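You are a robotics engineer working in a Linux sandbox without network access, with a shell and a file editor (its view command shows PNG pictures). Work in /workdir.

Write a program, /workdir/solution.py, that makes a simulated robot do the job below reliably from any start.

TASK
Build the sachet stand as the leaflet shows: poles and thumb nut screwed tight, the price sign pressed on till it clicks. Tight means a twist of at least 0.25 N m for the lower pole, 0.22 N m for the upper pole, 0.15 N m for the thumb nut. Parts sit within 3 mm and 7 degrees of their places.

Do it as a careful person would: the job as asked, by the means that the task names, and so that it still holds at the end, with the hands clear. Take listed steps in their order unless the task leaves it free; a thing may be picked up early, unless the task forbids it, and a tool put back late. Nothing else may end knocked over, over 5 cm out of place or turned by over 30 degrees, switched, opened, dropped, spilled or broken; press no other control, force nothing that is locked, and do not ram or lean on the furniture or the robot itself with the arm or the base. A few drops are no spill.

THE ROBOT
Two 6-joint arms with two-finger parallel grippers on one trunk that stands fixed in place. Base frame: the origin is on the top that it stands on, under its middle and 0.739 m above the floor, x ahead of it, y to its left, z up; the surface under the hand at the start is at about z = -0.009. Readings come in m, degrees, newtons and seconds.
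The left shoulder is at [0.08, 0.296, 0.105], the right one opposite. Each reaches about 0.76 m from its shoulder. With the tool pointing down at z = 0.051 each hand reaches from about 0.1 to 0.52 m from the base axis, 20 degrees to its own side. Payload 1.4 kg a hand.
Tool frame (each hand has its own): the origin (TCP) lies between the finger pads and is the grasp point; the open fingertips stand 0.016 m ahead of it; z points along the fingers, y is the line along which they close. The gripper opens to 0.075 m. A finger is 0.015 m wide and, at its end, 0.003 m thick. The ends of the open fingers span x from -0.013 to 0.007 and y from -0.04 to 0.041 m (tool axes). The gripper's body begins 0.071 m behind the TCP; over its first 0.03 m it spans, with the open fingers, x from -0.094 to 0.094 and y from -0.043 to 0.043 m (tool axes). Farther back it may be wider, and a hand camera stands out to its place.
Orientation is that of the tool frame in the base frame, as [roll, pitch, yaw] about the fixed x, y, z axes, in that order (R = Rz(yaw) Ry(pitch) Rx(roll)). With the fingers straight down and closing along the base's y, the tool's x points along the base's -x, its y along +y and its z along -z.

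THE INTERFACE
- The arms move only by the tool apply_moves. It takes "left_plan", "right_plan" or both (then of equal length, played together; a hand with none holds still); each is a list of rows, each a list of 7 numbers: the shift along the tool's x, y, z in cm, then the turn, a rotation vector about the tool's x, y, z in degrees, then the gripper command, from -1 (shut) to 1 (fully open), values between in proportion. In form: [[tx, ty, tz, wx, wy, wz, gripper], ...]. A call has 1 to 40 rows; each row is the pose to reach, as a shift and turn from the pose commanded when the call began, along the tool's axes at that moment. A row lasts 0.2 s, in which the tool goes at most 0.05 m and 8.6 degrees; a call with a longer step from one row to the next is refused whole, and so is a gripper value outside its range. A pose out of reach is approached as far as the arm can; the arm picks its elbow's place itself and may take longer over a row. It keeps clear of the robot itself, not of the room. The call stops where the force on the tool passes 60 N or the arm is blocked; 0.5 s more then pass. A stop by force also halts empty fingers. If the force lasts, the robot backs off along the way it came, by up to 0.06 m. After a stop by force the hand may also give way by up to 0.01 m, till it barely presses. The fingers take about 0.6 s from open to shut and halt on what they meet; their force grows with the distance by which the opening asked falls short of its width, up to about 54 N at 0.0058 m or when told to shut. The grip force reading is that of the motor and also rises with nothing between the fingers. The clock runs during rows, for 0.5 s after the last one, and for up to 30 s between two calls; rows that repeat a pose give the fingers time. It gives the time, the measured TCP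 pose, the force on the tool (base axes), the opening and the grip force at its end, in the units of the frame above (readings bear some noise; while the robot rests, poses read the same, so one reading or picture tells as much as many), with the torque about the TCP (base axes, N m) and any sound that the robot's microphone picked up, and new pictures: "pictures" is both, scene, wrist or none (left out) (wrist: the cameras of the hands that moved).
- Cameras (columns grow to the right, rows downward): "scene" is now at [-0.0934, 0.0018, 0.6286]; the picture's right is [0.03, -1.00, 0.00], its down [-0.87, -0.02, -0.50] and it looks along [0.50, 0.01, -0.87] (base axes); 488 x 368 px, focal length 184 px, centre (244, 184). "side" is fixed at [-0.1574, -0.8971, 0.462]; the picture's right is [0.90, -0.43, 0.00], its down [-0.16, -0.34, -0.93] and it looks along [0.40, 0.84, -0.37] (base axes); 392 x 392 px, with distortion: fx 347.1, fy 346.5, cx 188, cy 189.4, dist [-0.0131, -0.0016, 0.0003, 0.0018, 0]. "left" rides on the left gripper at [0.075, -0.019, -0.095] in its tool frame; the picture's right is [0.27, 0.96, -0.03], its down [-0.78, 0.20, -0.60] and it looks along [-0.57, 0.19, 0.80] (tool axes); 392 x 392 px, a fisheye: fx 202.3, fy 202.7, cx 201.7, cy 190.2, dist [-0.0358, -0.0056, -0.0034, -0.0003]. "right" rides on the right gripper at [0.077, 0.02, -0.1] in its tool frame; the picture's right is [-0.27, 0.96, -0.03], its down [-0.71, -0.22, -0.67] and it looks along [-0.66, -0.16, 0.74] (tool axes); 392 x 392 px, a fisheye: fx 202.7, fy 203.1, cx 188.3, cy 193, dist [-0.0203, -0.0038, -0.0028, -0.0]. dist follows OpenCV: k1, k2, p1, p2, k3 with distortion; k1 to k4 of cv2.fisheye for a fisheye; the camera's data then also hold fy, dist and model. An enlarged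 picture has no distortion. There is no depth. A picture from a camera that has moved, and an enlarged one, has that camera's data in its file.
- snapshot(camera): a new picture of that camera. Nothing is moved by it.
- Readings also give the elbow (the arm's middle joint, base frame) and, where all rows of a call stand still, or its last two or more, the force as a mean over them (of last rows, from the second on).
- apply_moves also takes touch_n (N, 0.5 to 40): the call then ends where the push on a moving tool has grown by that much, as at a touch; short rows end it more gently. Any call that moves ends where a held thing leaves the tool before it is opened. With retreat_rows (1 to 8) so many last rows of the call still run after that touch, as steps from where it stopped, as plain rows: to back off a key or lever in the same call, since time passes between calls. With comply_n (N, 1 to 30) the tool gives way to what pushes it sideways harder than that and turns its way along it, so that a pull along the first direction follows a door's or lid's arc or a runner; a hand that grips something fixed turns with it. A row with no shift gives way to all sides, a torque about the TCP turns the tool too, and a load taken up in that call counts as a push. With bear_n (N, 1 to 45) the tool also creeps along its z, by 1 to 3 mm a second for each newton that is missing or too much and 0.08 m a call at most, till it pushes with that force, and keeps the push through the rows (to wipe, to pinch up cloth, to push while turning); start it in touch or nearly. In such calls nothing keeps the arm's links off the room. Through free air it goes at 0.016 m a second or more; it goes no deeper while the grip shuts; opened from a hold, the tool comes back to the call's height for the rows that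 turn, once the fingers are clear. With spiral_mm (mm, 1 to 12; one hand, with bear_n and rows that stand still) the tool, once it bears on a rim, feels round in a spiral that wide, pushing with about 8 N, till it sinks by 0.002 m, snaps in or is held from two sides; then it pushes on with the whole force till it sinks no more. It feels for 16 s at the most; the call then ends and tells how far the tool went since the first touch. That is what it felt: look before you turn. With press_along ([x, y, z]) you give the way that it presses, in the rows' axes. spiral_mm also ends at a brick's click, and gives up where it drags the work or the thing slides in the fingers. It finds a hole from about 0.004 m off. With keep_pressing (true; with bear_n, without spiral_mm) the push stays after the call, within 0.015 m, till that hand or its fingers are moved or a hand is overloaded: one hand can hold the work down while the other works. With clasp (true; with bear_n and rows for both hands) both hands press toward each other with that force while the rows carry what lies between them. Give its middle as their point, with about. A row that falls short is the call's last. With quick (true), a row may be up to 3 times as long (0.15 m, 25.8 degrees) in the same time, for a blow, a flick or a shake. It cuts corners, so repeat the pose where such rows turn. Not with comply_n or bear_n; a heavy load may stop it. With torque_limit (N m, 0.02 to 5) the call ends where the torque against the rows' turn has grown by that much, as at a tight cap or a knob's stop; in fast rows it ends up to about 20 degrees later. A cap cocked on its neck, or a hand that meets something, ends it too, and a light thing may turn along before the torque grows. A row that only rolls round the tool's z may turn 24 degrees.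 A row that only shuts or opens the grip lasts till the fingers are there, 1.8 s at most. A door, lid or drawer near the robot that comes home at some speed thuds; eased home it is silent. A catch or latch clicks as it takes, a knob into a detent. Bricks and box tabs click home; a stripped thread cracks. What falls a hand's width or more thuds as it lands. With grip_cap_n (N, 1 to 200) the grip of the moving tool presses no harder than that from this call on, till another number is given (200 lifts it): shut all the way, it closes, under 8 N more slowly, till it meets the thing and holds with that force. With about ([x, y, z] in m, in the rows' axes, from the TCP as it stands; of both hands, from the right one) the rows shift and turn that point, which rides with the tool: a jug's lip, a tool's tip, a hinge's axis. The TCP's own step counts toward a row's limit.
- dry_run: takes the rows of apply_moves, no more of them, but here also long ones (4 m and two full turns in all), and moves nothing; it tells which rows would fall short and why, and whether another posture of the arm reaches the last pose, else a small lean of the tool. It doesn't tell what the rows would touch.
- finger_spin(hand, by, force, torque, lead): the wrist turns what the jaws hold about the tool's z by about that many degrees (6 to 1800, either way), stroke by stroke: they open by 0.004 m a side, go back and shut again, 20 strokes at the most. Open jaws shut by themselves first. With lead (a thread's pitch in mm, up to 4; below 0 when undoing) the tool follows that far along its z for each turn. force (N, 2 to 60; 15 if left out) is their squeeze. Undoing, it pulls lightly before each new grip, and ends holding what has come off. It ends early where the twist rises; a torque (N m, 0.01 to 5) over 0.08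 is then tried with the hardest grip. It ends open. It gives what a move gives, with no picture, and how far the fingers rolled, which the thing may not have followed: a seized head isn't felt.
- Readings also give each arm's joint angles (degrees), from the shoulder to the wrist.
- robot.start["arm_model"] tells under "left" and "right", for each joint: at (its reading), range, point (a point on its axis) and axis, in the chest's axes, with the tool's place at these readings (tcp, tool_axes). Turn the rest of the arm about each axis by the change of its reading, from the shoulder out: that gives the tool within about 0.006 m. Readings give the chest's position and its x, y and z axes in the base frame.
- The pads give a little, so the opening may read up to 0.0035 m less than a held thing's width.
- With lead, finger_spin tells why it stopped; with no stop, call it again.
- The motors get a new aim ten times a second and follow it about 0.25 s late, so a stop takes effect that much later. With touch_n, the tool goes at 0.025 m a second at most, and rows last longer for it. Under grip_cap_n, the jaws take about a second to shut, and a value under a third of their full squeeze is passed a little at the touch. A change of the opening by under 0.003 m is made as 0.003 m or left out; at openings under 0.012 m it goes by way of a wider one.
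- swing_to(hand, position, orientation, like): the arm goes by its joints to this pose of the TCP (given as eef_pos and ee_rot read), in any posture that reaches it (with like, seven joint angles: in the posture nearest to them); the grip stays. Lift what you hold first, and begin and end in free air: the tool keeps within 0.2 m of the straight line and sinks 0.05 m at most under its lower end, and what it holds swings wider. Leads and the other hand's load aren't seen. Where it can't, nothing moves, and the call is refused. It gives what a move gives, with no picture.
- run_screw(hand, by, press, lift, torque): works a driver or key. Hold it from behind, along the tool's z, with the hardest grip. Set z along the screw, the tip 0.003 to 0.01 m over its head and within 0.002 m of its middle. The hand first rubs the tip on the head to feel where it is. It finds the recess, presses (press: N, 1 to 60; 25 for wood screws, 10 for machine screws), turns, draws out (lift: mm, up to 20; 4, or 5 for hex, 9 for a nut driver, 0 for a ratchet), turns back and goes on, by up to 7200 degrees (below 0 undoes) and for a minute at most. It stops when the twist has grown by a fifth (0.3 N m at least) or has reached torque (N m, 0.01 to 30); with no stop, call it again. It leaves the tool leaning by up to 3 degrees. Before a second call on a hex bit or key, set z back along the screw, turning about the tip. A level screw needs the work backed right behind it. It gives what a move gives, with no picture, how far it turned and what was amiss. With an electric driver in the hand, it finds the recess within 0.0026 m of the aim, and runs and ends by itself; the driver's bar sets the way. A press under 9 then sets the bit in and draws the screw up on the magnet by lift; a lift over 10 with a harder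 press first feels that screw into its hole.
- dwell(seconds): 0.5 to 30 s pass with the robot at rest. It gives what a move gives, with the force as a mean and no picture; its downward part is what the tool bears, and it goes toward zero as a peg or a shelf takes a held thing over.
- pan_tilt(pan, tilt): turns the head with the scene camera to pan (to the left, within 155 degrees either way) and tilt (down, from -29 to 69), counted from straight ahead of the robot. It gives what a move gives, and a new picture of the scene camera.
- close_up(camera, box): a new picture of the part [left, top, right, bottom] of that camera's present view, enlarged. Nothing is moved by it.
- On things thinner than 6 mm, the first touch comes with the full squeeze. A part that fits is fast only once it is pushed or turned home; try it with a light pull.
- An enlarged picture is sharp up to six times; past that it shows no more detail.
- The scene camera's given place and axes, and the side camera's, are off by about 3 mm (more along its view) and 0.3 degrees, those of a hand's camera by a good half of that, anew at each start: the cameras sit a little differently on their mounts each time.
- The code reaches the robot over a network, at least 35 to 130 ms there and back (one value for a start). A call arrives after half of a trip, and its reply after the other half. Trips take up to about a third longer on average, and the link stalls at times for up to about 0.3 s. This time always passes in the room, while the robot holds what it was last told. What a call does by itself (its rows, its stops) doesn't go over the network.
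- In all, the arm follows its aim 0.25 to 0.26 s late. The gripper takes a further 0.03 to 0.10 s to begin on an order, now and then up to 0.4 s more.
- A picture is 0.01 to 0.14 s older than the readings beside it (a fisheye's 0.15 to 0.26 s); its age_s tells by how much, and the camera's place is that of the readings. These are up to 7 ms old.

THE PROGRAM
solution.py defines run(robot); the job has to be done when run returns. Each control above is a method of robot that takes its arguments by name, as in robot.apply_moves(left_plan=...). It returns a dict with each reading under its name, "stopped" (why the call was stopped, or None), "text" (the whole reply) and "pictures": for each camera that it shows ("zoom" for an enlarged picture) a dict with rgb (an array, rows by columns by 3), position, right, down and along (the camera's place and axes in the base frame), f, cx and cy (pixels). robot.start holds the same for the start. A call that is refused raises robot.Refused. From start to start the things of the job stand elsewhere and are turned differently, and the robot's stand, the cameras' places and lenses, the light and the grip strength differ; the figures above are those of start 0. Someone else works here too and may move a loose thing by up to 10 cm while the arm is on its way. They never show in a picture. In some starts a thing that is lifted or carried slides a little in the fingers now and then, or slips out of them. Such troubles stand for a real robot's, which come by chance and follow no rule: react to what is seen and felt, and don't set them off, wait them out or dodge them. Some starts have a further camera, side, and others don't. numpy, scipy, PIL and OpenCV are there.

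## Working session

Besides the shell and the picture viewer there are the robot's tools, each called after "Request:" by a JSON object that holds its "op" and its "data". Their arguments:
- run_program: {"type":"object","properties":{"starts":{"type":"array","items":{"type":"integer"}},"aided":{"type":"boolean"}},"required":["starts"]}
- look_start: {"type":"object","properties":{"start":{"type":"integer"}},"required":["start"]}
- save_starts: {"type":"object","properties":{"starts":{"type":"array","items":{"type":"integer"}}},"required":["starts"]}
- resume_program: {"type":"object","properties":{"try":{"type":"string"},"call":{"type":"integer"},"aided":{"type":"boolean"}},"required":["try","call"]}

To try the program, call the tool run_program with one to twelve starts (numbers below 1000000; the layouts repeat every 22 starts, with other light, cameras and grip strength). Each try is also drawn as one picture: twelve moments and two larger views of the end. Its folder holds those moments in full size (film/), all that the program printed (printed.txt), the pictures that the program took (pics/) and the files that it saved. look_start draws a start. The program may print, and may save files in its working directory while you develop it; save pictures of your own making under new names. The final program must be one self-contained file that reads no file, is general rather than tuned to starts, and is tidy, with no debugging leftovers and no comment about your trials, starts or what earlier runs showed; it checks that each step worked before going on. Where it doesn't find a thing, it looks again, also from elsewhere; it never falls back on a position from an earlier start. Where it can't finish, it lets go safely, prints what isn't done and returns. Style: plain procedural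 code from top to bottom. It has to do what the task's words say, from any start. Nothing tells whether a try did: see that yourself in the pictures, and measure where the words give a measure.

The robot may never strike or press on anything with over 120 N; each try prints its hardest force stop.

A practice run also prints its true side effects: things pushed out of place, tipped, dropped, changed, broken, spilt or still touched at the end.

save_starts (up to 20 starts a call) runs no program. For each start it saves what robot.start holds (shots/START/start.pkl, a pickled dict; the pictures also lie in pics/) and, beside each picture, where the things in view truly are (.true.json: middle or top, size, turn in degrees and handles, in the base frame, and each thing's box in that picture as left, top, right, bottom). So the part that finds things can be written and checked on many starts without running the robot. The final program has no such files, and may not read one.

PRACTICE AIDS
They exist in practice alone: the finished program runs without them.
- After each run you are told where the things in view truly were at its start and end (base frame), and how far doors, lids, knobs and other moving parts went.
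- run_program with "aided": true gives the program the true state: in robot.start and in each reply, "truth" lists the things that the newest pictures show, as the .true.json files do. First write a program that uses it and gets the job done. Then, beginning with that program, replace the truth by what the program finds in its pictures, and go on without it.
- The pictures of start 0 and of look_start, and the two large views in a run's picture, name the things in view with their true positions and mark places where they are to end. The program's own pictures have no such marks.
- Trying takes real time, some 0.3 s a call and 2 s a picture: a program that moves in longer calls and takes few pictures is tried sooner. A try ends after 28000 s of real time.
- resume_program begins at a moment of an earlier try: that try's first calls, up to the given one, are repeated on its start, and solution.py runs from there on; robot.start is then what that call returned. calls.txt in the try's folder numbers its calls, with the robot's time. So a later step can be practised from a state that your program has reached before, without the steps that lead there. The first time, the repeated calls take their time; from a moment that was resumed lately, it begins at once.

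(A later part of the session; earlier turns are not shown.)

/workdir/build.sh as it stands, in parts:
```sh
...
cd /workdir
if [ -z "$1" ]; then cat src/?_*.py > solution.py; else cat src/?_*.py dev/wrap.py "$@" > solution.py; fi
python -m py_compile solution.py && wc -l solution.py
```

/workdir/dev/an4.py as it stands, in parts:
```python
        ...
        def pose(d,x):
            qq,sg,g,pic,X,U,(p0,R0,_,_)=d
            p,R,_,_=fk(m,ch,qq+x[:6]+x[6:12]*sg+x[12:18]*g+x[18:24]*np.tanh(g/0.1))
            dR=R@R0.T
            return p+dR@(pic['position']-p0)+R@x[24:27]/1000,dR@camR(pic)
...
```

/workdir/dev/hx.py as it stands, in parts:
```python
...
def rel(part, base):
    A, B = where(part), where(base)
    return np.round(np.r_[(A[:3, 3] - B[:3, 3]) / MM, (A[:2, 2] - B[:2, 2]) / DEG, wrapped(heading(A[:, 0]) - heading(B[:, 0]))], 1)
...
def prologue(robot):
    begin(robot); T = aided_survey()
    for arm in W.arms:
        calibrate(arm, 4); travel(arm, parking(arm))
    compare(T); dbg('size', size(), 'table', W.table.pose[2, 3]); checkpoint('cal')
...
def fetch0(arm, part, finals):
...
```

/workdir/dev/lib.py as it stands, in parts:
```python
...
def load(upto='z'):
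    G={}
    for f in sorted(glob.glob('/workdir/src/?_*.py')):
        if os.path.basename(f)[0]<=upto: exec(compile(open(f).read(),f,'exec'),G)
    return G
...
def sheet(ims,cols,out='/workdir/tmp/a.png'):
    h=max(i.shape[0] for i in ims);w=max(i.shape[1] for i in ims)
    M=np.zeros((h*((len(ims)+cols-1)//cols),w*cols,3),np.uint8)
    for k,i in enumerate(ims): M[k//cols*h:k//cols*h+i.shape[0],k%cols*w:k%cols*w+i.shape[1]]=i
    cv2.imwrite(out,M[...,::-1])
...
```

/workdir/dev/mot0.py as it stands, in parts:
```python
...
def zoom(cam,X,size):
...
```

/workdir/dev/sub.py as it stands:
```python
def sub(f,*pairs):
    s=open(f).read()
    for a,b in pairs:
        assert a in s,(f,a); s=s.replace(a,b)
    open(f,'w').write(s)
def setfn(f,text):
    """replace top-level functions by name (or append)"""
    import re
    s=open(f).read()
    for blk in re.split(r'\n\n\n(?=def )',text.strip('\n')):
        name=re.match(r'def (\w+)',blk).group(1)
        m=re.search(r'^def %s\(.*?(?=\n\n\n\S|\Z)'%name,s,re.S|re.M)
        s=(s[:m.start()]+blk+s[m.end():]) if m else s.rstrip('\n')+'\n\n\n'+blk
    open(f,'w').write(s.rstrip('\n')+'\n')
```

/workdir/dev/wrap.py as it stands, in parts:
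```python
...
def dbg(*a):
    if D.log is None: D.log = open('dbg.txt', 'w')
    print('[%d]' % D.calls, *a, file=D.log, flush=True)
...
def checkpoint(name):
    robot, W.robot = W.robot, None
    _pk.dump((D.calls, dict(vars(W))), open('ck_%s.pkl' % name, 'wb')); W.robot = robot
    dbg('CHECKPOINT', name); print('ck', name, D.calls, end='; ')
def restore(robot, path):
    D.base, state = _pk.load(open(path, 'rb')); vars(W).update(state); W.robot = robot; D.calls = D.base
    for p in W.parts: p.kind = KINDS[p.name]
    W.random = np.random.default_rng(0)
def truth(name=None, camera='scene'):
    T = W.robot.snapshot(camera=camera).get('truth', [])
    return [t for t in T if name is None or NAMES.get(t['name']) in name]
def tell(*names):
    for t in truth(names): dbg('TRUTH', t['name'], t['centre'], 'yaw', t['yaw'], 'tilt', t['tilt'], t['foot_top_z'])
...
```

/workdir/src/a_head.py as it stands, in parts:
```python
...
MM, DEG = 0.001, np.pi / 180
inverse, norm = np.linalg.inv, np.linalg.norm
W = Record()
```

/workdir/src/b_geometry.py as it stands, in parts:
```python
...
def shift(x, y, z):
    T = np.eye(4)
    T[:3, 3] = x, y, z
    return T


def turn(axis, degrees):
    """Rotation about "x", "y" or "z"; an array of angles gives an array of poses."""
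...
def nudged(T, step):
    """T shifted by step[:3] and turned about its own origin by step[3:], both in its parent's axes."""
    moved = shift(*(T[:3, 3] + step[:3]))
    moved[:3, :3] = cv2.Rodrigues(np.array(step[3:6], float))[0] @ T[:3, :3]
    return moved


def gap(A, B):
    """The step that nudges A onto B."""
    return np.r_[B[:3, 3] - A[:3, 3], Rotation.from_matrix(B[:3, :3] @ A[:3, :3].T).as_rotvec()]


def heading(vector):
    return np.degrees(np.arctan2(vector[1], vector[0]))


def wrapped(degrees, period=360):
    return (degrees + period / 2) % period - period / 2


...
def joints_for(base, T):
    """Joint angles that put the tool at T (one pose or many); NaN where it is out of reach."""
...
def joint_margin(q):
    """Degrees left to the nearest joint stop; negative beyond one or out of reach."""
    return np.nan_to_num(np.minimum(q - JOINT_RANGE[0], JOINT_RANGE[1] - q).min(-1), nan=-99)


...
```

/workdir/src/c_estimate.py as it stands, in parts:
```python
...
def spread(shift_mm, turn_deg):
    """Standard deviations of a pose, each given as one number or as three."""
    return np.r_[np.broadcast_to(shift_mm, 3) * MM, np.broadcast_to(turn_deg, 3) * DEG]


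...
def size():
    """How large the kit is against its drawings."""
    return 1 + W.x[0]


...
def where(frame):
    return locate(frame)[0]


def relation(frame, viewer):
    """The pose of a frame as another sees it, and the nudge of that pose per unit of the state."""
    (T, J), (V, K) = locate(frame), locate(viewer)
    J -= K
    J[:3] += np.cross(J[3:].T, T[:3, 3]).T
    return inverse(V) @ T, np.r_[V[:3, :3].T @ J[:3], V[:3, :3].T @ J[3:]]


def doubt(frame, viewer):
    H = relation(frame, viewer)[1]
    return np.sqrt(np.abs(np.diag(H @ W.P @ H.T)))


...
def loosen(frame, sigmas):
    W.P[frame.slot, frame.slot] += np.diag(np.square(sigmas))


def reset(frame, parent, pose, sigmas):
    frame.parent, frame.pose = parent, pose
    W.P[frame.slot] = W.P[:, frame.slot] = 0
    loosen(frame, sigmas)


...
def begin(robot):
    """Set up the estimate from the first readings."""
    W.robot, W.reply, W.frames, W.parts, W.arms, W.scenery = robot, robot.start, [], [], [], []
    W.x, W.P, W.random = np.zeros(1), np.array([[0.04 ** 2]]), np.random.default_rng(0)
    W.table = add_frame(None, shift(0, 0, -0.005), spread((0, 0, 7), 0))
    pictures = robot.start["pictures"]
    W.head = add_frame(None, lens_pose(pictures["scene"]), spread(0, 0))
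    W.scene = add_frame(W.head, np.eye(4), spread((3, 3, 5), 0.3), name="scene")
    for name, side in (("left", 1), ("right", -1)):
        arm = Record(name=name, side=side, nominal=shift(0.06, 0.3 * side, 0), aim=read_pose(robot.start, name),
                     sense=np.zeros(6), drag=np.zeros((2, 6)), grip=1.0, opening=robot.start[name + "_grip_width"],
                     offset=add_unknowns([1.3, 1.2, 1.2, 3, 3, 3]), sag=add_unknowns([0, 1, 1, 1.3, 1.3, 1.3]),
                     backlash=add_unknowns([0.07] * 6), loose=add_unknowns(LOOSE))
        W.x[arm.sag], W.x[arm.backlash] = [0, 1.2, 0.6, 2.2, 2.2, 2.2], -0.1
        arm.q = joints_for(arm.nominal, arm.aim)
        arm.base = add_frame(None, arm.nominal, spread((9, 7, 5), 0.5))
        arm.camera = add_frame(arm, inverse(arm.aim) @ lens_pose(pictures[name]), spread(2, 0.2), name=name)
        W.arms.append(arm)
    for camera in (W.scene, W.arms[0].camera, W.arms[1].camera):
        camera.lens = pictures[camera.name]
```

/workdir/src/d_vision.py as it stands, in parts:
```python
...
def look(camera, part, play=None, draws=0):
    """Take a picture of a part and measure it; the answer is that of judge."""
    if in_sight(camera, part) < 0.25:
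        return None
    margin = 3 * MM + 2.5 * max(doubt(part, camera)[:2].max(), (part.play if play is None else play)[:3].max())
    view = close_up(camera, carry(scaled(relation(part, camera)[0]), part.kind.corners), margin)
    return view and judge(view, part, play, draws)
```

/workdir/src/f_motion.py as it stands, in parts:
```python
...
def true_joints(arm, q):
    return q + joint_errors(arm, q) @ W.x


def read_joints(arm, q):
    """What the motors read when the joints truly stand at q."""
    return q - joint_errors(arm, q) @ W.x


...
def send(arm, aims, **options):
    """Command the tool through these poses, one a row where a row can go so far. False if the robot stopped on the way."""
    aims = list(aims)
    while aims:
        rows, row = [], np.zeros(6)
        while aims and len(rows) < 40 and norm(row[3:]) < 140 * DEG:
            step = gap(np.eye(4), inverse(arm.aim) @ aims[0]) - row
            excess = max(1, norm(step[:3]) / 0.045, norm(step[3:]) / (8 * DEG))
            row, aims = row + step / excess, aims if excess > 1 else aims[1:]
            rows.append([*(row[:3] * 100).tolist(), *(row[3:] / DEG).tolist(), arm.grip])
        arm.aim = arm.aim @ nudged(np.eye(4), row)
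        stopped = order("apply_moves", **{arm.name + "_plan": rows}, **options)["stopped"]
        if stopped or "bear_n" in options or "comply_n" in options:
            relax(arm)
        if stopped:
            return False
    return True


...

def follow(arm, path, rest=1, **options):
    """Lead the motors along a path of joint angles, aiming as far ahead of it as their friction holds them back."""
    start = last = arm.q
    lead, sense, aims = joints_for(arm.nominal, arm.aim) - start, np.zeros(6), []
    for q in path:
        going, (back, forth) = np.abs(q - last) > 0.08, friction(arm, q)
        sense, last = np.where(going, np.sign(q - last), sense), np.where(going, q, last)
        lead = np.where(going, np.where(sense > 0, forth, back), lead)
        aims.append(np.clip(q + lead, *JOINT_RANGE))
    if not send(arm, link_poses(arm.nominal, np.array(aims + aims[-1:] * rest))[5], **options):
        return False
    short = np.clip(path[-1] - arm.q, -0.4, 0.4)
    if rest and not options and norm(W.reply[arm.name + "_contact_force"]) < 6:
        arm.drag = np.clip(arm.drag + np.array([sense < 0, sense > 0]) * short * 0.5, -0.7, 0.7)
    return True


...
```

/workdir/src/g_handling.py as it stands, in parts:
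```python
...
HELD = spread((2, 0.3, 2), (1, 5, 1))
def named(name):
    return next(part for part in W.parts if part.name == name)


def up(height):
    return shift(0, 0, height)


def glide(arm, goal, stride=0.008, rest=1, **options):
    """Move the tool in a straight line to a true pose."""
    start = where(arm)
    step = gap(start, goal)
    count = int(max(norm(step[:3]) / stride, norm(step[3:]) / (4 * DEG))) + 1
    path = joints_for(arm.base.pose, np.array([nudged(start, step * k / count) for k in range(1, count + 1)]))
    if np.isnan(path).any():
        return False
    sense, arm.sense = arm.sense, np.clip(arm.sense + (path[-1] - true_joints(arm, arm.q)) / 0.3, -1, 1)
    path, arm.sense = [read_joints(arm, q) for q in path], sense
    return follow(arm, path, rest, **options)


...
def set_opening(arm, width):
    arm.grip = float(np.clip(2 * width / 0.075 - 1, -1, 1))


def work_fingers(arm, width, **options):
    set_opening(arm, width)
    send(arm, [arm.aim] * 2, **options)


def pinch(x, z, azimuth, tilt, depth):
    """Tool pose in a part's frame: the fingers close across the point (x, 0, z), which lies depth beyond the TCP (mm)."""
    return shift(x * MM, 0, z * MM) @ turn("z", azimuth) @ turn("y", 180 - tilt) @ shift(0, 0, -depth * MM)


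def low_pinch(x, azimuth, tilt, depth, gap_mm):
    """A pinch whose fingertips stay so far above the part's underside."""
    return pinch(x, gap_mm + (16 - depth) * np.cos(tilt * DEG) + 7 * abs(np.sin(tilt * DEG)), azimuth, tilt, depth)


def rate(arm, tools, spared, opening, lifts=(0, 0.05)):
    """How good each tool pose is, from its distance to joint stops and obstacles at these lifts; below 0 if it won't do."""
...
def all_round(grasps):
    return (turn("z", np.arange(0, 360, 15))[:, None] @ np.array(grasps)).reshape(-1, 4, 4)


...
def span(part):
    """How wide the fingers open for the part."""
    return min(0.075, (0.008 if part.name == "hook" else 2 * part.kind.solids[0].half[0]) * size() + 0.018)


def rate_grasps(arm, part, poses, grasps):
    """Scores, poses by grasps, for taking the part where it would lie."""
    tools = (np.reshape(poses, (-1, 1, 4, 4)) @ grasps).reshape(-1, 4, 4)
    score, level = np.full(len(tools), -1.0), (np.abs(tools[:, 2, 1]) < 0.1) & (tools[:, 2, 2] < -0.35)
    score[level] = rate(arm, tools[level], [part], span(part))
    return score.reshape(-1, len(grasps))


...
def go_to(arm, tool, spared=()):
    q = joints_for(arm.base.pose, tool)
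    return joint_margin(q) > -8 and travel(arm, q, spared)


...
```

Request:
{"op": "resume_program", "data": {"try": "013_start0", "call": 191, "aided": true}}

```text
start 0: the program ran to its end; ended at 266 s after 7 calls; force stops 0; side effects: none; picture: runs/014_start0/film.png
truly, at the start (base frame, m): stand foot middle [0.367, -0.145, 0.012], turned 101.0 degrees; collar middle [0.339, 0.037, -0.002], turned -59.0 degrees; slotted hub middle [0.352, 0.192, 0.002], turned -12.0 degrees; hook arm middle [0.099, 0.002, 0.004], turned 108.0 degrees; hook arm middle [0.166, -0.24, 0.004], turned -36.0 degrees; hook arm middle [0.249, -0.004, 0.004], turned -110.0 degrees; hook arm middle [0.221, 0.103, 0.004], turned -138.0 degrees; hook arm middle [0.139, -0.024, 0.004], turned -87.0 degrees; hook arm middle [0.466, 0.037, 0.004], turned -115.0 degrees; hub cover middle [0.413, -0.403, -0.005], turned 106.0 degrees; lower pole middle [0.209, -0.133, 0.004], turned -123.0 degrees; upper pole middle [0.492, -0.244, 0.054], turned -118.0 degrees; thumb nut middle [0.262, -0.29, -0.003], turned 159.0 degrees; price sign middle [0.176, -0.353, 0.008], turned 105.0 degrees; rosette middle [0.347, -0.512, 0.0], turned -44.0 degrees; rosette middle [0.428, -0.551, 0.0], turned -125.0 degrees
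truly, at the end (base frame, m): stand foot middle [0.367, -0.145, 0.012], turned 101.0 degrees; collar middle [0.366, -0.145, 0.016], turned -89.0 degrees; slotted hub middle [0.352, 0.192, 0.002], turned -12.0 degrees; hook arm middle [0.099, 0.002, 0.004], turned 108.0 degrees; hook arm middle [0.166, -0.24, 0.004], turned -36.0 degrees; hook arm middle [0.249, -0.004, 0.004], turned -110.0 degrees; hook arm middle [0.221, 0.103, 0.004], turned -138.0 degrees; hook arm middle [0.139, -0.024, 0.004], turned -87.0 degrees; hook arm middle [0.466, 0.037, 0.004], turned -115.0 degrees; hub cover middle [0.413, -0.403, -0.005], turned 106.0 degrees; lower pole middle [0.472, -0.21, 0.003], turned 172.0 degrees; upper pole middle [0.493, -0.244, 0.054], turned -118.0 degrees; thumb nut middle [0.262, -0.29, -0.003], turned 159.0 degrees; price sign middle [0.176, -0.353, 0.008], turned 105.0 degrees; sachet stand leaflet middle [0.619, -0.019, 0.122], turned -102.0 degrees; rosette middle [0.347, -0.512, 0.0], turned -44.0 degrees
calls 198 real s 166
```

```bash
cd /workdir && ./dv 014 190 194 'spin|TRUTH|REL' 300; paste <(sed -n '62,200p' runs/013_start0/calls.txt) <(sed -n '62,200p' runs/014_start0/calls.txt) | awk 'NR%8==1 || NR>116'
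```

```text
[192] finger_spin {'hand': 'right','by': 400,'force': 15,'torque': .35,'lead': 1} t 261.4 [.3712,-.1572,.0879] F [1.1,.9,1.2] M [-.01,.04,.0] w .0 9.8 fingers rolled: .0 strokes: 0 stopped: the jaws are shut,and hold nothing
[192] REL [2.4 -1.2 35.4 -.1 -2.3 58.2]
[193] TRUTH stand foot [.367,-.145,.012] yaw 101.0 tilt 0 [-.009,.033]
[193] TRUTH lower pole [.472,-.21,.003] yaw 172.0 tilt 90 [-.011,.018]
[194] finger_spin {'hand': 'right','by': 400,'force': 15,'torque': .35,'lead': 1} t 263.6 [.3712,-.1572,.0879] F [.6,-1.0,1.3] M [-.02,.02,.01] w .0 9.3 fingers rolled: .0 strokes: 0 stopped: the jaws are shut,and hold nothing
[194] REL [2.4 -1.2 35.4 -.1 -2.3 58.2]
62 78.3 s apply_moves	62 78.3 s apply_moves
70 86.6 s apply_moves	70 86.6 s apply_moves
78 93.7 s close_up	78 93.7 s close_up
86 100.0 s apply_moves	86 100.0 s apply_moves
94 110.2 s close_up	94 110.2 s close_up
102 120.8 s apply_moves	102 120.8 s apply_moves
110 128.8 s swing_to	110 128.8 s swing_to
118 137.2 s close_up	118 137.2 s close_up
126 147.5 s close_up	126 147.5 s close_up
134 155.9 s snapshot	134 155.9 s snapshot
142 165.9 s close_up	142 166.0 s close_up
150 179.6 s apply_moves	150 180.0 s apply_moves
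158 192.4 s apply_moves	158 192.9 s apply_moves
166 204.6 s close_up	166 205.0 s close_up
174 208.5 s close_up	174 208.9 s close_up
178 211.3 s apply_moves	178 211.8 s apply_moves
179 212.7 s apply_moves	179 213.2 s apply_moves
180 214.6 s apply_moves	180 215.0 s apply_moves
181 231.3 s apply_moves	181 231.8 s apply_moves
182 232.2 s swing_to	182 232.6 s swing_to
183 232.2 s snapshot	183 232.7 s snapshot
184 272.2 s finger_spin	184 252.7 s finger_spin
185 272.3 s snapshot	185 252.8 s snapshot
186 304.5 s finger_spin	186 254.9 s finger_spin
187 304.6 s snapshot	187 255.0 s snapshot
188 336.7 s finger_spin	188 257.1 s finger_spin
189 336.8 s snapshot	189 257.2 s snapshot
190 366.8 s finger_spin	190 259.3 s finger_spin
191 366.9 s snapshot	191 259.3 s snapshot
	192 261.4 s finger_spin
	193 261.5 s snapshot
	194 263.6 s finger_spin
	195 263.7 s snapshot
	196 265.8 s finger_spin
	197 265.9 s snapshot
	198 266.0 s snapshot
```

```bash
cd /workdir && tail -1 runs/014_start0/dbg.txt | cut -c1-700; python - <<'E'
import cv2,glob,numpy as np,sys
sys.path.insert(0,'dev'); from lib import *
z=sorted(glob.glob('runs/013_start0/pics/*zoom.png'))[2]
a=cv2.imread(z)[...,::-1]; b=cv2.imread(glob.glob('runs/013_start0/fit_0065*')[0])[...,::-1]
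sheet([cv2.resize(i[30:340,120:380],None,fx=2,fy=2,interpolation=cv2.INTER_CUBIC) for i in (a,b)],2)
E
```

```text
[198] [{'name': 'stand foot', 'centre': [0.367, -0.145, 0.012], 'size': [0.139, 0.139, 0.042], 'yaw': 101.0, 'tilt': 0, 'foot_top_z': [-0.009, 0.033]}, {'name': 'lower pole', 'centre': [0.472, -0.21, 0.003], 'size': [0.025, 0.025, 0.083], 'yaw': 172.0, 'tilt': 90, 'foot_top_z': [-0.011, 0.018]}]
```

View /workdir/tmp/a.png

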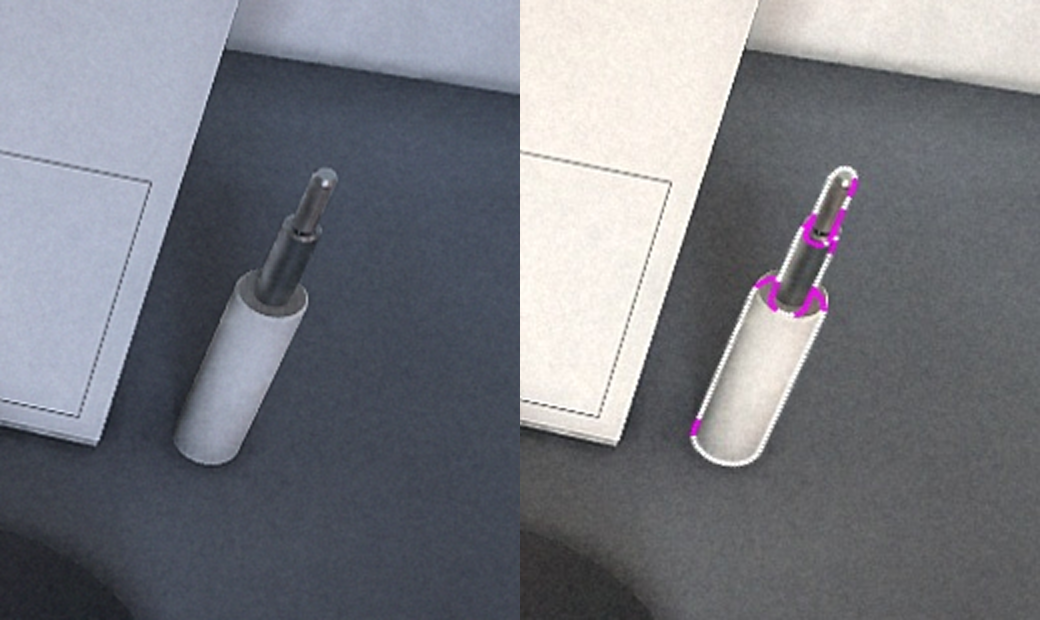

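```bash
cd /workdir && cat > tmp/x.py <<'E'
import sys; sys.path.insert(0,'dev')
from lib import *
globals().update(load('g'))
az=np.arange(-180,181,2)
def longest(ok):
    best=(0,0);n=0
    for k,o in enumerate(ok):
        n=n+1 if o else 0
        if n>best[0]: best=(n,k)
    return '%4d..%4d'%(az[best[1]-best[0]+1],az[best[1]]) if best[0] else '    -     '
for z in (0.09,0.165,0.205,0.235):
  for r in (0.31,0.37,0.43):
    out=[]
    for t in (0,10,20,30,40,50,60):
        T=shift(r,0,z)@turn('z',az)@pinch(0,0,0,t,8); q=joints_for(np.eye(4),T); ok=joint_margin(q)>5
        ok[1:]&=np.abs(np.diff(q,axis=0)).max(1)<8
        out.append(longest(ok))
    print(z,r,' | '.join(out))
E
python tmp/x.py
```

```text
0.09 0.31 -120.. 120 | -114.. 114 | -108.. 108 | -100.. 100 |  -94..  94 |  -86..  86 |  -76..  76
0.09 0.37 -118.. 118 | -114.. 114 | -106.. 106 |  -96..  96 |  -90..  90 |  -84..  84 |  -80..  80
0.09 0.43 -118.. -82 |  -94..  94 |  -88..  88 |  -86..  86 |  -84..  84 |  -80..  80 |  -78..  78
0.165 0.31     -      |  -60..  60 |  -72..  72 |  -74..  74 |  -74..  74 |  -72..  72 |  -68..  68
0.165 0.37     -      |  -14..  14 |  -64..  64 |  -70..  70 |  -72..  72 |  -72..  72 |  -72..  72
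0.165 0.43     -      |     -      |  -44..  44 |  -62..  62 |  -68..  68 |  -70..  70 |  -70..  70
0.205 0.31     -      |     -      |  -44..  44 |  -58..  58 |  -64..  64 |  -64..  64 |  -64..  64
0.205 0.37     -      |     -      |  -34..  34 |  -56..  56 |  -64..  64 |  -66..  66 |  -66..  66
0.205 0.43     -      |     -      |     -      |  -46..  46 |  -58..  58 |  -64..  64 |  -66..  66
0.235 0.31     -      |     -      |     -      |  -46..  46 |  -54..  54 |  -58..  58 |  -60..  60
0.235 0.37     -      |     -      |     -      |  -42..  42 |  -56..  56 |  -60..  60 |  -64..  64
0.235 0.43     -      |     -      |     -      |  -28..  28 |  -50..  50 |  -58..  58 |  -64..  64
```

```bash
cd /workdir && cat > tmp/x.py <<'E'
import sys; sys.path.insert(0,'dev')
from sub import *
setfn('src/g_handling.py','''
def glide(arm, goal, stride=0.008, rest=1, **options):
    """Move the tool in a straight line to a true pose."""
    start = where(arm)
    step = gap(start, goal)
    count = int(max(norm(step[:3]) / stride, norm(step[3:]) / (4 * DEG))) + 1
    return trace(arm, [nudged(start, step * k / count) for k in range(1, count + 1)], rest, **options)
''')
sub('src/g_handling.py',('def glide(','''def trace(arm, tools, rest=1, **options):
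    """Lead the tool through these true poses, one a row, after the fingers have got to their opening."""
    path = joints_for(arm.base.pose, np.array(tools))
    if np.isnan(path).any():
        return False
    sense, arm.sense = arm.sense, np.clip(arm.sense + (path[-1] - true_joints(arm, arm.q)) / 0.3, -1, 1)
    path, arm.sense = [read_joints(arm, q) for q in path], sense
    return follow(arm, [arm.q] * (arm.grip != arm.gripped) + path, rest, **options)


def glide('''))
sub('src/f_motion.py',('arm.aim = arm.aim @ nudged(np.eye(4), row)','arm.aim, arm.gripped = arm.aim @ nudged(np.eye(4), row), arm.grip'),
 ('def follow(arm, path, rest=1, **options):','def follow(arm, path, rest=1, free=True, **options):'),('if rest and not options and','if free and rest and not options and'))
sub('src/c_estimate.py',('grip=1.0,','grip=1.0, gripped=1.0,'))
sub('dev/wrap.py',("    W.random = np","    for a in W.arms: a.gripped = a.grip\n    W.random = np"))
E
python tmp/x.py
cat > src/h_steps.py <<'E'


# ---------------------------------------------------------------- joining

TIP = 232.7
STACK = {
    "collar": Record(edges=(42, 32), seat=18),
    "lower pole": Record(edges=(42,), seat=32),
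    "upper pole": Record(edges=(116,), seat=106),
    "hub": Record(edges=(TIP, 206), seat=176),
    "cover": Record(edges=(TIP, 206), seat=198),
    "nut": Record(edges=(TIP,), seat=206),
    "sign": Record(edges=(TIP,), seat=218),
}


def on_axis(height):
    """The foot's frame, raised to a height of the drawings."""
    return where(named("foot")) @ up(height * MM * size())


def height_of(part):
    return relation(part, named("foot"))[0][2, 3] / (MM * size())


def spiral(radius, rows=38, loops=3):
    """Small shifts that wind out to the radius and come back to the middle."""
    part = np.linspace(0, 1, rows)
    out, angle = radius * np.interp(part, [0, 0.1, 0.85, 1], [0, 0.4, 1, 0]), 2 * np.pi * (loops * part + W.random.uniform())
    return np.array([shift(x, y, 0) for x, y in zip(out * np.cos(angle), out * np.sin(angle))])


def sight_joint(arm, part, cameras):
    """Measure the held part and the top of the stand."""
    built = [named("foot")] + [other for other in map(named, STACK) if other.parent is named("foot")]
    for camera in cameras:
        for other in [part] + built[-2:]:
            look(camera, other)


def hover(arm, part, goal):
    """Bring the held part to just over the pose that goal() gives, correcting by sight."""
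    if not go_to(arm, up(0.025) @ goal() @ inverse(part.pose)):
        return False
    for lift in (0.01, 0.003):
        sight_joint(arm, part, (arm.camera, W.scene))
        glide(arm, up(lift) @ goal() @ inverse(part.pose), 0.003, rest=2)
    sight_joint(arm, part, [arm.camera])
    return True


def pass_edge(arm, part, spin, edge):
    """Lower the held part over an edge of the stud, feeling round for the hole where it catches."""
    for attempt in range(6):
        tool = on_axis(edge) @ spin @ inverse(part.pose)
        if attempt % 2:
            trace(arm, spiral((2.5 + attempt / 2) * MM) @ up(-3.5 * MM) @ tool, free=False)
        elif attempt:
            glide(arm, up(3 * MM) @ tool, 0.002, rest=2)
            sight_joint(arm, part, (arm.camera, W.scene))
            tool = on_axis(edge) @ spin @ inverse(part.pose)
        glide(arm, up(-5 * MM) @ tool, 0.002, free=False)
        dbg('EDGE', part.name, edge, attempt, rel(part, named('foot')), height_of(part))
        if height_of(part) < edge - 2.5:
            return True
    return False


def twist(arm):
    """The torque that the tool feels about the stand's axis, against a clockwise turn."""
    lever = (where(arm) - on_axis(0))[:3, 3]
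    return W.reply[arm.name + "_ft_torque"][2] + np.cross(lever, W.reply[arm.name + "_contact_force"])[2]


def stroke_range(arm, tool, spared, opening):
    """The widest run of turns about the stand's axis that a tool pose (in the foot's frame) can make, clockwise."""
    outward = heading((on_axis(0) - arm.base.pose)[:, 3]) - heading(-(on_axis(0) @ tool)[:, 0])
    angles = outward + np.arange(100, -101, -5)
    able = rate(arm, on_axis(0) @ turn("z", angles) @ tool, spared, opening, (-0.005, 0.025)) > 0
    return max((list(run) for ok, run in itertools.groupby(angles, dict(zip(angles, able)).get) if ok), key=len, default=[])
E
cat > dev/e2.py <<'E'
FINALS = {'collar': [low_pinch(0, 0, t, 10, 2.5) for t in (10, 20, 30)], 'lower pole': [pinch(0, 58, 0, t, 3) for t in (10,)],
  'upper pole': [pinch(0, 52, 0, t, 5) for t in (35,)], 'hub': [low_pinch(0, 0, t, 9, 5) for t in (33,)],
  'cover': [low_pinch(0, 0, t, 12, 1) for t in (33,)], 'nut': [low_pinch(0, 0, t, 12, 1.5) for t in (35,)], 'sign': [low_pinch(0, 0, t, 6, 8) for t in (35,)]}
def best_spin(arm, part, h, angles=range(0, 360, 10)):
    spins = turn('z', np.array(angles)); sc = rate(arm, on_axis(h) @ spins @ inverse(part.pose), stand(), None, (0, 0.025)); dbg('spin', sc.max()); assert sc.max() > 0
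    return spins[sc.argmax()]
def stand():
    return [p for p in W.parts if p.name == 'foot' or p.parent is named('foot') or p.parent is named('hub')]
def let_go(arm, part, h):
    yaw = heading(relation(part, named('foot'))[0][:, 0])
    work_fingers(arm, span(part)); reset(part, named('foot'), up(h * MM * size()) @ turn('z', yaw), spread((0.3, 0.3, 1), (0.1, 0.1, 2))); part.play = spread((0.3, 0.3, 1), (0.1, 0.1, 5))
def leave(arm, part):
    glide(arm, where(arm) @ shift(0, 0, -0.04), rest=2, grip_cap_n=200); loosen(named('foot'), spread((1, 1, 0), 0))
    look(arm.camera, part); look(W.scene, part); tell(part.name, 'foot'); dbg('HEIGHT', height_of(part)); checkpoint(part.name.replace(' ', '_'))
def slip_on(arm, name):
    part = named(name); fetch0(arm, part, all_round(FINALS[name])); S = STACK[name]
    out = heading((on_axis(0) - arm.base.pose)[:, 3]) - heading(on_axis(0)[:, 0])
    spin = best_spin(arm, part, S.edges[0], out + np.arange(30, 390, 60) if name == 'hub' else range(0, 360, 10))
    assert hover(arm, part, lambda: on_axis(S.edges[0]) @ spin)
    for e in S.edges: assert pass_edge(arm, part, spin, e)
    glide(arm, on_axis(S.seat - 4) @ spin @ inverse(part.pose), 0.002, free=False); dbg('SEAT', height_of(part))
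    let_go(arm, part, S.seat); leave(arm, part)
def screw_on(arm, name, target):
    part = named(name); fetch0(arm, part, all_round(FINALS[name])); S = STACK[name]; foot = named('foot')
    G = inverse(part.pose); angles = stroke_range(arm, up(S.edges[0] * MM * size()) @ G, stand(), span(part)); dbg('STROKE', angles[0] - angles[-1])
    spin = turn('z', angles[1])
    assert hover(arm, part, lambda: on_axis(S.edges[0]) @ spin)
    assert pass_edge(arm, part, spin, S.edges[0])
    for k in range(6):
        h = height_of(part); glide(arm, on_axis(h - 5) @ spin @ inverse(part.pose), 0.002, free=False); dbg('DEEPER', height_of(part))
        if height_of(part) > h - 2: break
    tell(name, 'foot'); h = height_of(part); G = inverse(part.pose)
    trace(arm, on_axis(h - 3) @ turn('z', np.array(angles[1:])) @ G, free=False); dbg('TWIST', twist(arm), rel(part, foot)); tell(name)
    let_go(arm, part, h - 0.4); tell(name)
    G = FINALS[name][0]
    for k in range(45):
        h = height_of(part); angles = np.array(stroke_range(arm, up(h * MM * size()) @ G, stand(), span(part)))
        now = angles[-1] + wrapped(heading(-(inverse(on_axis(0)) @ where(arm))[:, 0]) - angles[-1])
        set_opening(arm, span(part)); trace(arm, on_axis(h) @ turn('z', np.linspace(now, angles[0], int(abs(angles[0] - now) / 7) + 2)) @ G, rest=2)
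        if k % 3 == 0: loosen(foot, spread((.5, .5, 0), 0)); loosen(part, spread((0, 0, 0.5), (0, 0, 10))); look(arm.camera, part, draws=4); tell(name, 'foot')
        set_opening(arm, 0); trace(arm, on_axis(h) @ turn('z', angles[:-1]) @ G, free=False, grip_cap_n=14)
        t = twist(arm); dbg('TWIST', k, round(t, 2), 'h', round(h, 1), gap(on_axis(h) @ turn('z', angles[-2]) @ G, where(arm)) / spread(1, 1))
        part.pose = up(-1.25 * MM * (angles[0] - angles[-2]) / 360) @ turn('z', angles[-2] - angles[0]) @ part.pose
        if t > 0.17 or h < S.seat - 2.5: break
    mid = angles[len(angles) // 3]
    set_opening(arm, span(part)); trace(arm, on_axis(h) @ turn('z', np.linspace(angles[-2], mid, 16)) @ G, rest=2); tell(name, 'foot')
    work_fingers(arm, 0, grip_cap_n=200)
    for k in range(16):
        trace(arm, [on_axis(h - 4) @ turn('z', mid - 1.5 * k) @ G], rest=2, free=False)
        dbg('TIGHT', k, round(twist(arm), 2), gap(on_axis(h) @ turn('z', mid) @ G, where(arm)) / spread(1, 1), [t['yaw'] for t in truth([name, 'foot'])])
        if twist(arm) > target: break
    work_fingers(arm, span(part)); loosen(part, spread((0, 0, 1), 0)); leave(arm, part)
def hang(arm, hook):
    hub = named('hub'); fetch0(arm, hook, [low_pinch(23, 180, t, 8, 3) for t in (30,)])
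    out = heading((on_axis(0) - arm.base.pose)[:, 3]); slot = 60 * round((out + 180 - 30 - heading(where(hub)[:, 0])) / 60)
    lean = turn('y', -8) @ turn('x', 6)
    pocket = lambda z: where(hub) @ turn('z', slot) @ shift(19.55 * MM * size(), 0, z * MM * size())
    state = lambda: gap(np.eye(4), inverse(pocket(22)) @ where(hook)) / spread(1, 1)
    assert hover(arm, hook, lambda: pocket(23.3) @ lean); dbg('HOOK hover', state(), doubt(hook, hub) / spread(1, 1))
    for attempt in range(4):
        glide(arm, pocket(19) @ lean @ inverse(hook.pose), 0.002, free=False); dbg('HOOK down', state())
        trace(arm, spiral(2.5 * MM) @ pocket(19) @ lean @ inverse(hook.pose), free=False); dbg('HOOK wiggled', state())
        loosen(hub, spread((.3, .3, 0), (0, 0, 5))); loosen(hook, HELD / 3); look(arm.camera, hook); look(arm.camera, hub, draws=4); look(W.scene, hub, draws=4); dbg('HOOK seen', state())
        trace(arm, [s @ pocket(19 - 2 * f) @ turn('y', -8 * (1 - f)) @ turn('x', 6 * (1 - f)) @ inverse(hook.pose) for s, f in zip(spiral(1.5 * MM, 24, 2), np.linspace(0, 1, 24))], free=False); dbg('HOOK level', state())
        if state()[2] < -2.5: break
        glide(arm, pocket(27) @ lean @ inverse(hook.pose), 0.002, rest=2); loosen(hub, spread((.3, .3, 0), (0, 0, 5))); loosen(hook, HELD / 3); sight_joint(arm, hook, (arm.camera, W.scene))
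    for k in range(6):
        z = state()[2]; trace(arm, spiral(1.2 * MM, 12, 1) @ pocket(22 + z - 6) @ inverse(hook.pose), free=False); dbg('HOOK deeper', state())
        if state()[2] > z - 1: break
    z = state()[2]; T = inverse(where(hub)) @ pocket(22 + z + 1) @ inverse(hook.pose)
    trace(arm, where(hub) @ turn('z', np.arange(0, 61, 4)) @ T); hub.pose = hub.pose @ turn('z', 60); loosen(hub, spread((.3, .3, 0), (0, 0, 4)))
    work_fingers(arm, span(hook)); reset(hook, hub, inverse(where(hub)) @ pocket(4), spread((.3, .3, 1), 1)); hook.play = spread(1, 2)
    leave(arm, hub); look(arm.camera, hook); look(W.scene, hook); dbg('HOOK end', state(), [t for t in truth(['hook']) if t['centre'][2] > 0.1])
def experiment(robot):
    prologue(robot); foot = named('foot'); arm = min(W.arms, key=lambda a: norm((where(foot) - a.base.pose)[:2, 3]))
    slip_on(arm, 'collar'); screw_on(arm, 'lower pole', 0.5); screw_on(arm, 'upper pole', 0.5); slip_on(arm, 'hub')
    hooks = sorted([p for p in W.parts if p.name == 'hook'], key=lambda p: -rate_grasps(arm, p, where(p), np.array([low_pinch(23, 180, 30, 8, 3)])).max())
    hang(arm, hooks[0])
    slip_on(arm, 'cover'); screw_on(arm, 'nut', 0.4)
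    part = named('sign'); fetch0(arm, part, all_round(FINALS['sign'])); spin = best_spin(arm, part, TIP)
    assert hover(arm, part, lambda: on_axis(TIP) @ spin); pass_edge(arm, part, spin, TIP)
    for h in range(226, 196, -3):
        glide(arm, on_axis(h) @ spin @ inverse(part.pose), 0.03, free=False); dbg('PRESS', h, rel(part, foot), height_of(part)); tell('sign')
    let_go(arm, part, 218); leave(arm, part)
E
./build.sh dev/hx.py dev/e2.py
```

```text
1283 solution.py
```

Request:
{"op": "run_program", "data": {"starts": [0,6,2], "aided": true}}

```text
start 0: the program ran to its end; ended at 138 s after 106 calls; force stops 0; side effects: none; picture: runs/015_start0/film.png
truly, at the start (base frame, m): stand foot middle [0.367, -0.145, 0.012], turned 101.0 degrees; collar middle [0.339, 0.037, -0.002], turned -59.0 degrees; slotted hub middle [0.352, 0.192, 0.002], turned -12.0 degrees; hook arm middle [0.099, 0.002, 0.004], turned 108.0 degrees; hook arm middle [0.166, -0.24, 0.004], turned -36.0 degrees; hook arm middle [0.249, -0.004, 0.004], turned -110.0 degrees; hook arm middle [0.221, 0.103, 0.004], turned -138.0 degrees; hook arm middle [0.139, -0.024, 0.004], turned -87.0 degrees; hook arm middle [0.466, 0.037, 0.004], turned -115.0 degrees; hub cover middle [0.413, -0.403, -0.005], turned 106.0 degrees; lower pole middle [0.209, -0.133, 0.004], turned -123.0 degrees; upper pole middle [0.492, -0.244, 0.054], turned -118.0 degrees; thumb nut middle [0.262, -0.29, -0.003], turned 159.0 degrees; price sign middle [0.176, -0.353, 0.008], turned 105.0 degrees; rosette middle [0.347, -0.512, 0.0], turned -44.0 degrees; rosette middle [0.428, -0.551, 0.0], turned -125.0 degrees
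truly, at the end (base frame, m): stand foot middle [0.367, -0.145, 0.012], turned 101.0 degrees; collar middle [0.366, -0.145, 0.016], turned -83.0 degrees; slotted hub middle [0.352, 0.192, 0.002], turned -12.0 degrees; hook arm middle [0.099, 0.002, 0.004], turned 108.0 degrees; hook arm middle [0.166, -0.24, 0.004], turned -36.0 degrees; hook arm middle [0.249, -0.004, 0.004], turned -110.0 degrees; hook arm middle [0.221, 0.103, 0.004], turned -138.0 degrees; hook arm middle [0.139, -0.024, 0.004], turned -87.0 degrees; hook arm middle [0.466, 0.037, 0.004], turned -115.0 degrees; hub cover middle [0.413, -0.403, -0.005], turned 106.0 degrees; lower pole middle [0.209, -0.133, 0.004], turned -123.0 degrees; upper pole middle [0.492, -0.244, 0.054], turned -118.0 degrees; thumb nut middle [0.262, -0.29, -0.003], turned 159.0 degrees; price sign middle [0.176, -0.353, 0.008], turned 105.0 degrees; plug-in bulb middle [0.164, -0.479, 0.001], turned -46.0 degrees; plug-in bulb middle [0.213, -0.498, 0.001], turned -106.0 degrees
ck cal 64; ck collar 95; File "solution.py", line 1198, in fetch0
    assert pick(mover, part, G); tell(part.name); ok = set_down(mover, part, place); tell(part.name); assert ok
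           ~~~~^^^^^^^^^^^^^^^^
AssertionError

calls 106 real s 106

start 6: the program ran to its end; ended at 143 s after 113 calls; force stops 0; side effects: none; picture: runs/015_start6/film.png
truly, at the start (base frame, m): stand foot middle [0.353, -0.087, 0.013], turned 174.0 degrees; collar middle [0.466, 0.035, -0.001], turned -162.0 degrees; slotted hub middle [0.168, -0.355, 0.003], turned 28.0 degrees; hook arm middle [0.165, 0.036, 0.005], turned 169.0 degrees; hook arm middle [0.204, -0.039, 0.005], turned 69.0 degrees; hook arm middle [0.452, -0.192, 0.005], turned -76.0 degrees; hook arm middle [0.179, 0.149, 0.005], turned 54.0 degrees; hook arm middle [0.324, 0.369, 0.005], turned -85.0 degrees; hook arm middle [0.361, 0.083, 0.005], turned -72.0 degrees; hub cover middle [0.221, -0.208, -0.005], turned 27.0 degrees; lower pole middle [0.437, 0.177, 0.004], turned 137.0 degrees; upper pole middle [0.368, -0.227, 0.059], turned -92.0 degrees; thumb nut middle [0.283, 0.107, -0.003], turned 143.0 degrees; price sign middle [0.517, 0.229, 0.009], turned -167.0 degrees; rosette middle [0.419, -0.432, -0.001], turned -60.0 degrees; rosette middle [0.254, -0.433, -0.001], turned -112.0 degrees
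truly, at the end (base frame, m): stand foot middle [0.353, -0.087, 0.013], turned 174.0 degrees; collar middle [0.353, -0.088, 0.018], turned -156.0 degrees; slotted hub middle [0.168, -0.355, 0.003], turned 28.0 degrees; hook arm middle [0.165, 0.036, 0.005], turned 169.0 degrees; hook arm middle [0.204, -0.039, 0.005], turned 69.0 degrees; hook arm middle [0.452, -0.192, 0.005], turned -76.0 degrees; hook arm middle [0.179, 0.149, 0.005], turned 54.0 degrees; hook arm middle [0.324, 0.369, 0.005], turned -85.0 degrees; hook arm middle [0.361, 0.083, 0.005], turned -72.0 degrees; hub cover middle [0.221, -0.208, -0.005], turned 27.0 degrees; lower pole middle [0.406, 0.177, 0.004], turned -46.0 degrees; upper pole middle [0.368, -0.227, 0.059], turned -92.0 degrees; thumb nut middle [0.283, 0.107, -0.003], turned 143.0 degrees; price sign middle [0.517, 0.229, 0.009], turned -167.0 degrees; rosette middle [0.419, -0.432, -0.001], turned -60.0 degrees; rosette middle [0.254, -0.433, -0.001], turned -112.0 degrees
ck cal 64; ck collar 91; File "solution.py", line 1198, in fetch0
    assert pick(mover, part, G); tell(part.name); ok = set_down(mover, part, place); tell(part.name); assert ok
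           ~~~~^^^^^^^^^^^^^^^^
AssertionError

calls 113 real s 109

start 2: the program ran to its end; ended at 383 s after 199 calls; force stops 0; side effects: the hand isn't clear of sachet low; picture: runs/015_start2/film.png
truly, at the start (base frame, m): stand foot middle [0.371, 0.047, 0.012], turned -172.0 degrees; collar middle [0.151, 0.058, -0.002], turned 178.0 degrees; slotted hub middle [0.162, -0.141, 0.002], turned 58.0 degrees; hook arm middle [0.354, 0.425, 0.004], turned -123.0 degrees; hook arm middle [0.456, 0.203, 0.004], turned -83.0 degrees; hook arm middle [0.186, 0.465, 0.004], turned 78.0 degrees; hook arm middle [0.088, 0.146, 0.004], turned -147.0 degrees; hook arm middle [0.481, 0.333, 0.004], turned 88.0 degrees; hook arm middle [0.234, 0.256, 0.004], turned 121.0 degrees; hub cover middle [0.348, -0.164, -0.005], turned -125.0 degrees; lower pole middle [0.298, 0.254, 0.004], turned 91.0 degrees; upper pole middle [0.446, -0.1, 0.055], turned -101.0 degrees; thumb nut middle [0.368, 0.271, -0.003], turned 95.0 degrees; price sign middle [0.165, 0.384, 0.008], turned 168.0 degrees; rosette middle [0.329, -0.27, -0.001], turned -77.0 degrees; rosette middle [0.418, -0.366, -0.001], turned -63.0 degrees
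truly, at the end (base frame, m): stand foot middle [0.371, 0.047, 0.012], turned -173.0 degrees; collar middle [0.371, 0.047, 0.016], turned -148.0 degrees; slotted hub middle [0.162, -0.141, 0.002], turned 58.0 degrees; hook arm middle [0.354, 0.425, 0.004], turned -123.0 degrees; hook arm middle [0.456, 0.203, 0.004], turned -83.0 degrees; hook arm middle [0.186, 0.465, 0.004], turned 78.0 degrees; hook arm middle [0.088, 0.146, 0.004], turned -147.0 degrees; hook arm middle [0.481, 0.333, 0.004], turned 88.0 degrees; hook arm middle [0.234, 0.256, 0.004], turned 121.0 degrees; hub cover middle [0.348, -0.164, -0.005], turned -125.0 degrees; lower pole middle [0.371, 0.047, 0.066], turned 142.0 degrees; upper pole middle [0.446, -0.1, 0.055], turned -101.0 degrees; thumb nut middle [0.368, 0.271, -0.003], turned 95.0 degrees; price sign middle [0.165, 0.384, 0.008], turned 168.0 degrees; sachet stand leaflet middle [0.598, 0.02, 0.12], turned -92.0 degrees; rosette middle [0.329, -0.27, -0.001], turned -77.0 degrees
ck cal 62; ck collar 89; ck lower_pole 199; 0
    assert pick(arm, part, finals[sc.argmax()]); dbg('INHAND', gap(np.eye(4), part.pose @ finals[sc.argmax()]) / spread(1, 1)); return
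           ~~~~^^^^^^^^^^^^^^^^^^^^^^^^^^^^^^^^
AssertionError

calls 199 real s 333
```

```bash
cd /workdir && ./dv 015_start0 95 200 'fit|transf|direct' 110; echo; ./dv 015_start6 91 200 'fit|transf|direct|TRUTH' 110; echo; ./dv 015_start2 80 200 'EDGE|SEAT|STROKE|DEEPER|TWIST|TIGHT|HEIGHT|TRUTH lower|direct|sound' 140;  ./dv 015_start2 194 200 . 180 | head -12
```

```text
[95] direct lower pole -1.0
[95] transfer 3.579829739233775 right -.5000000000000004 [.37 -.32 -.01] 1.0 .07223010063171387
[97] fit right lower pole sup .63 sh .99 sur 8 mm [3.3 0. -1.1] deg [0. .8 -.2]
[99] fit right lower pole sup .63 sh 1.00 sur 8 mm [-1.2 1.5 -.2] deg [.1 -.3 0.]
[106] fit right lower pole sup .07 sh .84 sur 73 mm [6.7 -10.4 -13.] deg [4.6 -0. -.1]

[91] TRUTH stand foot [.353,-.087,.013] yaw 174.0 tilt 0 [-.009,.036]
[91] TRUTH collar [.353,-.088,.018] yaw -156.0 tilt 0 [.01,.025]
[91] direct lower pole -1.0
[91] transfer 4.075448953291109 left -1.8369701987210297e-16 [.44 .21 0.] 6.123233995736766e-17 .2202980518341
[94] fit left lower pole sup .63 sh 1.00 sur 2 mm [-.2 -.5 -2.6] deg [.2 .2 .2]
[96] fit left lower pole sup .62 sh 1.00 sur 5 mm [1.1 -.3 -1.5] deg [-.2 .1 -0.]
[101] fit left lower pole sup .70 sh .64 sur 1 mm [-.9 -.9 -1.2] deg [-1. 1.2 1.3]
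[102] TRUTH lower pole [.436,.177,.049] yaw -31.0 tilt 90 [.035,.062]
[104] fit left lower pole sup .65 sh .64 sur 0 mm [-.1 0. -.7] deg [-.3 -.1 -.1]
[105] fit scene lower pole sup .67 sh .52 sur 1 mm [.7 -.5 -.3] deg [0. .1 -.2]
[111] fit left lower pole sup .58 sh 1.00 sur 8 mm [-1.7 .7 4.2] deg [-.1 .1 .1]
[112] TRUTH lower pole [.406,.177,.004] yaw -46.0 tilt 90 [-.011,.02]
[113] direct lower pole -1.0
[113] transfer 4.46785982769682 right -.6427876096865395 [.31 -.29 -.01] 1.0 .07698893547058105

[82] EDGE collar 42 0 [.3 -.7 38.8 -.1 .3 29.9] 38.49105333117143
[83] EDGE collar 32 0 [.4 -0. 27.7 -.1 .1 30.] 27.527123485741733
[84] SEAT 18.803720337749287
[89] HEIGHT 18.26315866954338
[89] direct lower pole -1.0
[98] TRUTH lower pole [.298,.254,.052] yaw 11.0 tilt 90 [.039,.065]
[107] TRUTH lower pole [.303,.171,.033] yaw -160.0 tilt 0 [-.009,.076]
[107] direct lower pole 4.9810179649869
[117] STROKE 199.99999999999997
[135] EDGE lower pole 42 0 [.6 .1 37.2 0. -0. -87.4] 36.897430023352776
[136] DEEPER 36.42757302615058
[137] TRUTH lower pole [.371,.047,.071] yaw -83.0 tilt 0 [.029,.114]
[139] TWIST .019817032335615388 [-.5 -1.5 36.8 .1 1.1 78.4]
[140] TRUTH lower pole [.371,.047,.071] yaw 82.0 tilt 1 [.028,.114]
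[142] TRUTH lower pole [.371,.047,.071] yaw 82.0 tilt 0 [.028,.113]
[146] TRUTH lower pole [.371,.047,.071] yaw 82.0 tilt 0 [.028,.113]
[148] TWIST 0 .04 h 36.0 [-.37 -1.42 .47 -.4 .05 .49]
[152] TWIST 1 .04 h 35.4 [.19 -1.4 .24 -.59 .06 .79]
[156] TWIST 2 .08 h 34.7 [-.07 -1.32 .47 -.69 -0. .41]
[160] TRUTH lower pole [.371,.047,.068] yaw -142.0 tilt 0 [.026,.111]
[162] TWIST 3 .02 h 34.0 [-.71 -.91 -1.4 -.06 .21 .46]
[166] TWIST 4 .04 h 33.7 [-1.16 -1.41 -1.46 -.09 .3 .36]
[170] TWIST 5 .02 h 33.0 [-.59 -.62 -.59 -.23 .3 .47]
[174] TRUTH lower pole [.371,.047,.066] yaw -7.0 tilt 0 [.024,.109]
[176] TWIST 6 .04 h 32.4 [-.59 -1.83 .94 -.46 .22 .52]
[180] TWIST 7 .17 h 31.8 [.8 -.43 -.23 -.12 .05 1.36]
[184] TWIST 8 .18 h 31.2 [.72 .33 .25 -.04 -.01 1.46]
[186] TRUTH lower pole [.371,.047,.066] yaw 144.0 tilt 0 [.023,.108]
[189] TIGHT 0 .1 [.31 -.27 1.58 -.02 -.14 .1] [-173.0,144.0]
[191] TIGHT 1 .29 [.45 -.43 1.46 -.12 -.22 .01] [-173.0,144.0]
[193] TIGHT 2 .49 [.12 -1.51 1.38 -.14 -.24 -.33] [-173.0,143.0]
[195] TIGHT 3 .57 [.43 -1.15 1.31 -.14 -.24 -1.52] [-173.0,142.0]
[199] TRUTH lower pole [.371,.047,.066] yaw 142.0 tilt 0 [.023,.108]
[199] HEIGHT 30.873564529192393
[199] direct upper pole 4.8599993919471345
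[194] mv l 3} t 379.6 [.3692,.0334,.0898] F [-.9,-2.1,4.7] M [.44,-.07,.57] w .0241 55.4
[195] TIGHT 3 .57 [.43 -1.15 1.31 -.14 -.24 -1.52] [-173.0,142.0]
[196] mv l 2} t 380.8 [.3697,.0333,.0851] F [-.2,-1.0,.6] M [.02,.0,.01] w .0432 .1
[197] mv l 8,'grip_cap_n': 200} t 383.0 [.3613,.0351,.1255] F [.6,-.3,-1.0] M [-.07,.01,-.02] w .0432 .0
[198] fit left lower pole sup .64 sh 1.00 sur 1 mm [-0. .9 -1.2] deg [-.2 -3.4 3.3]
[199] TRUTH stand foot [.371,.047,.012] yaw -173.0 tilt 0 [-.009,.033]
[199] TRUTH lower pole [.371,.047,.066] yaw 142.0 tilt 0 [.023,.108]
[199] HEIGHT 30.873564529192393
[199] CHECKPOINT lower_pole
[199] direct upper pole 4.8599993919471345
[199] Traceback (most recent call last):
 File "solution.py",line 1158,in run
```

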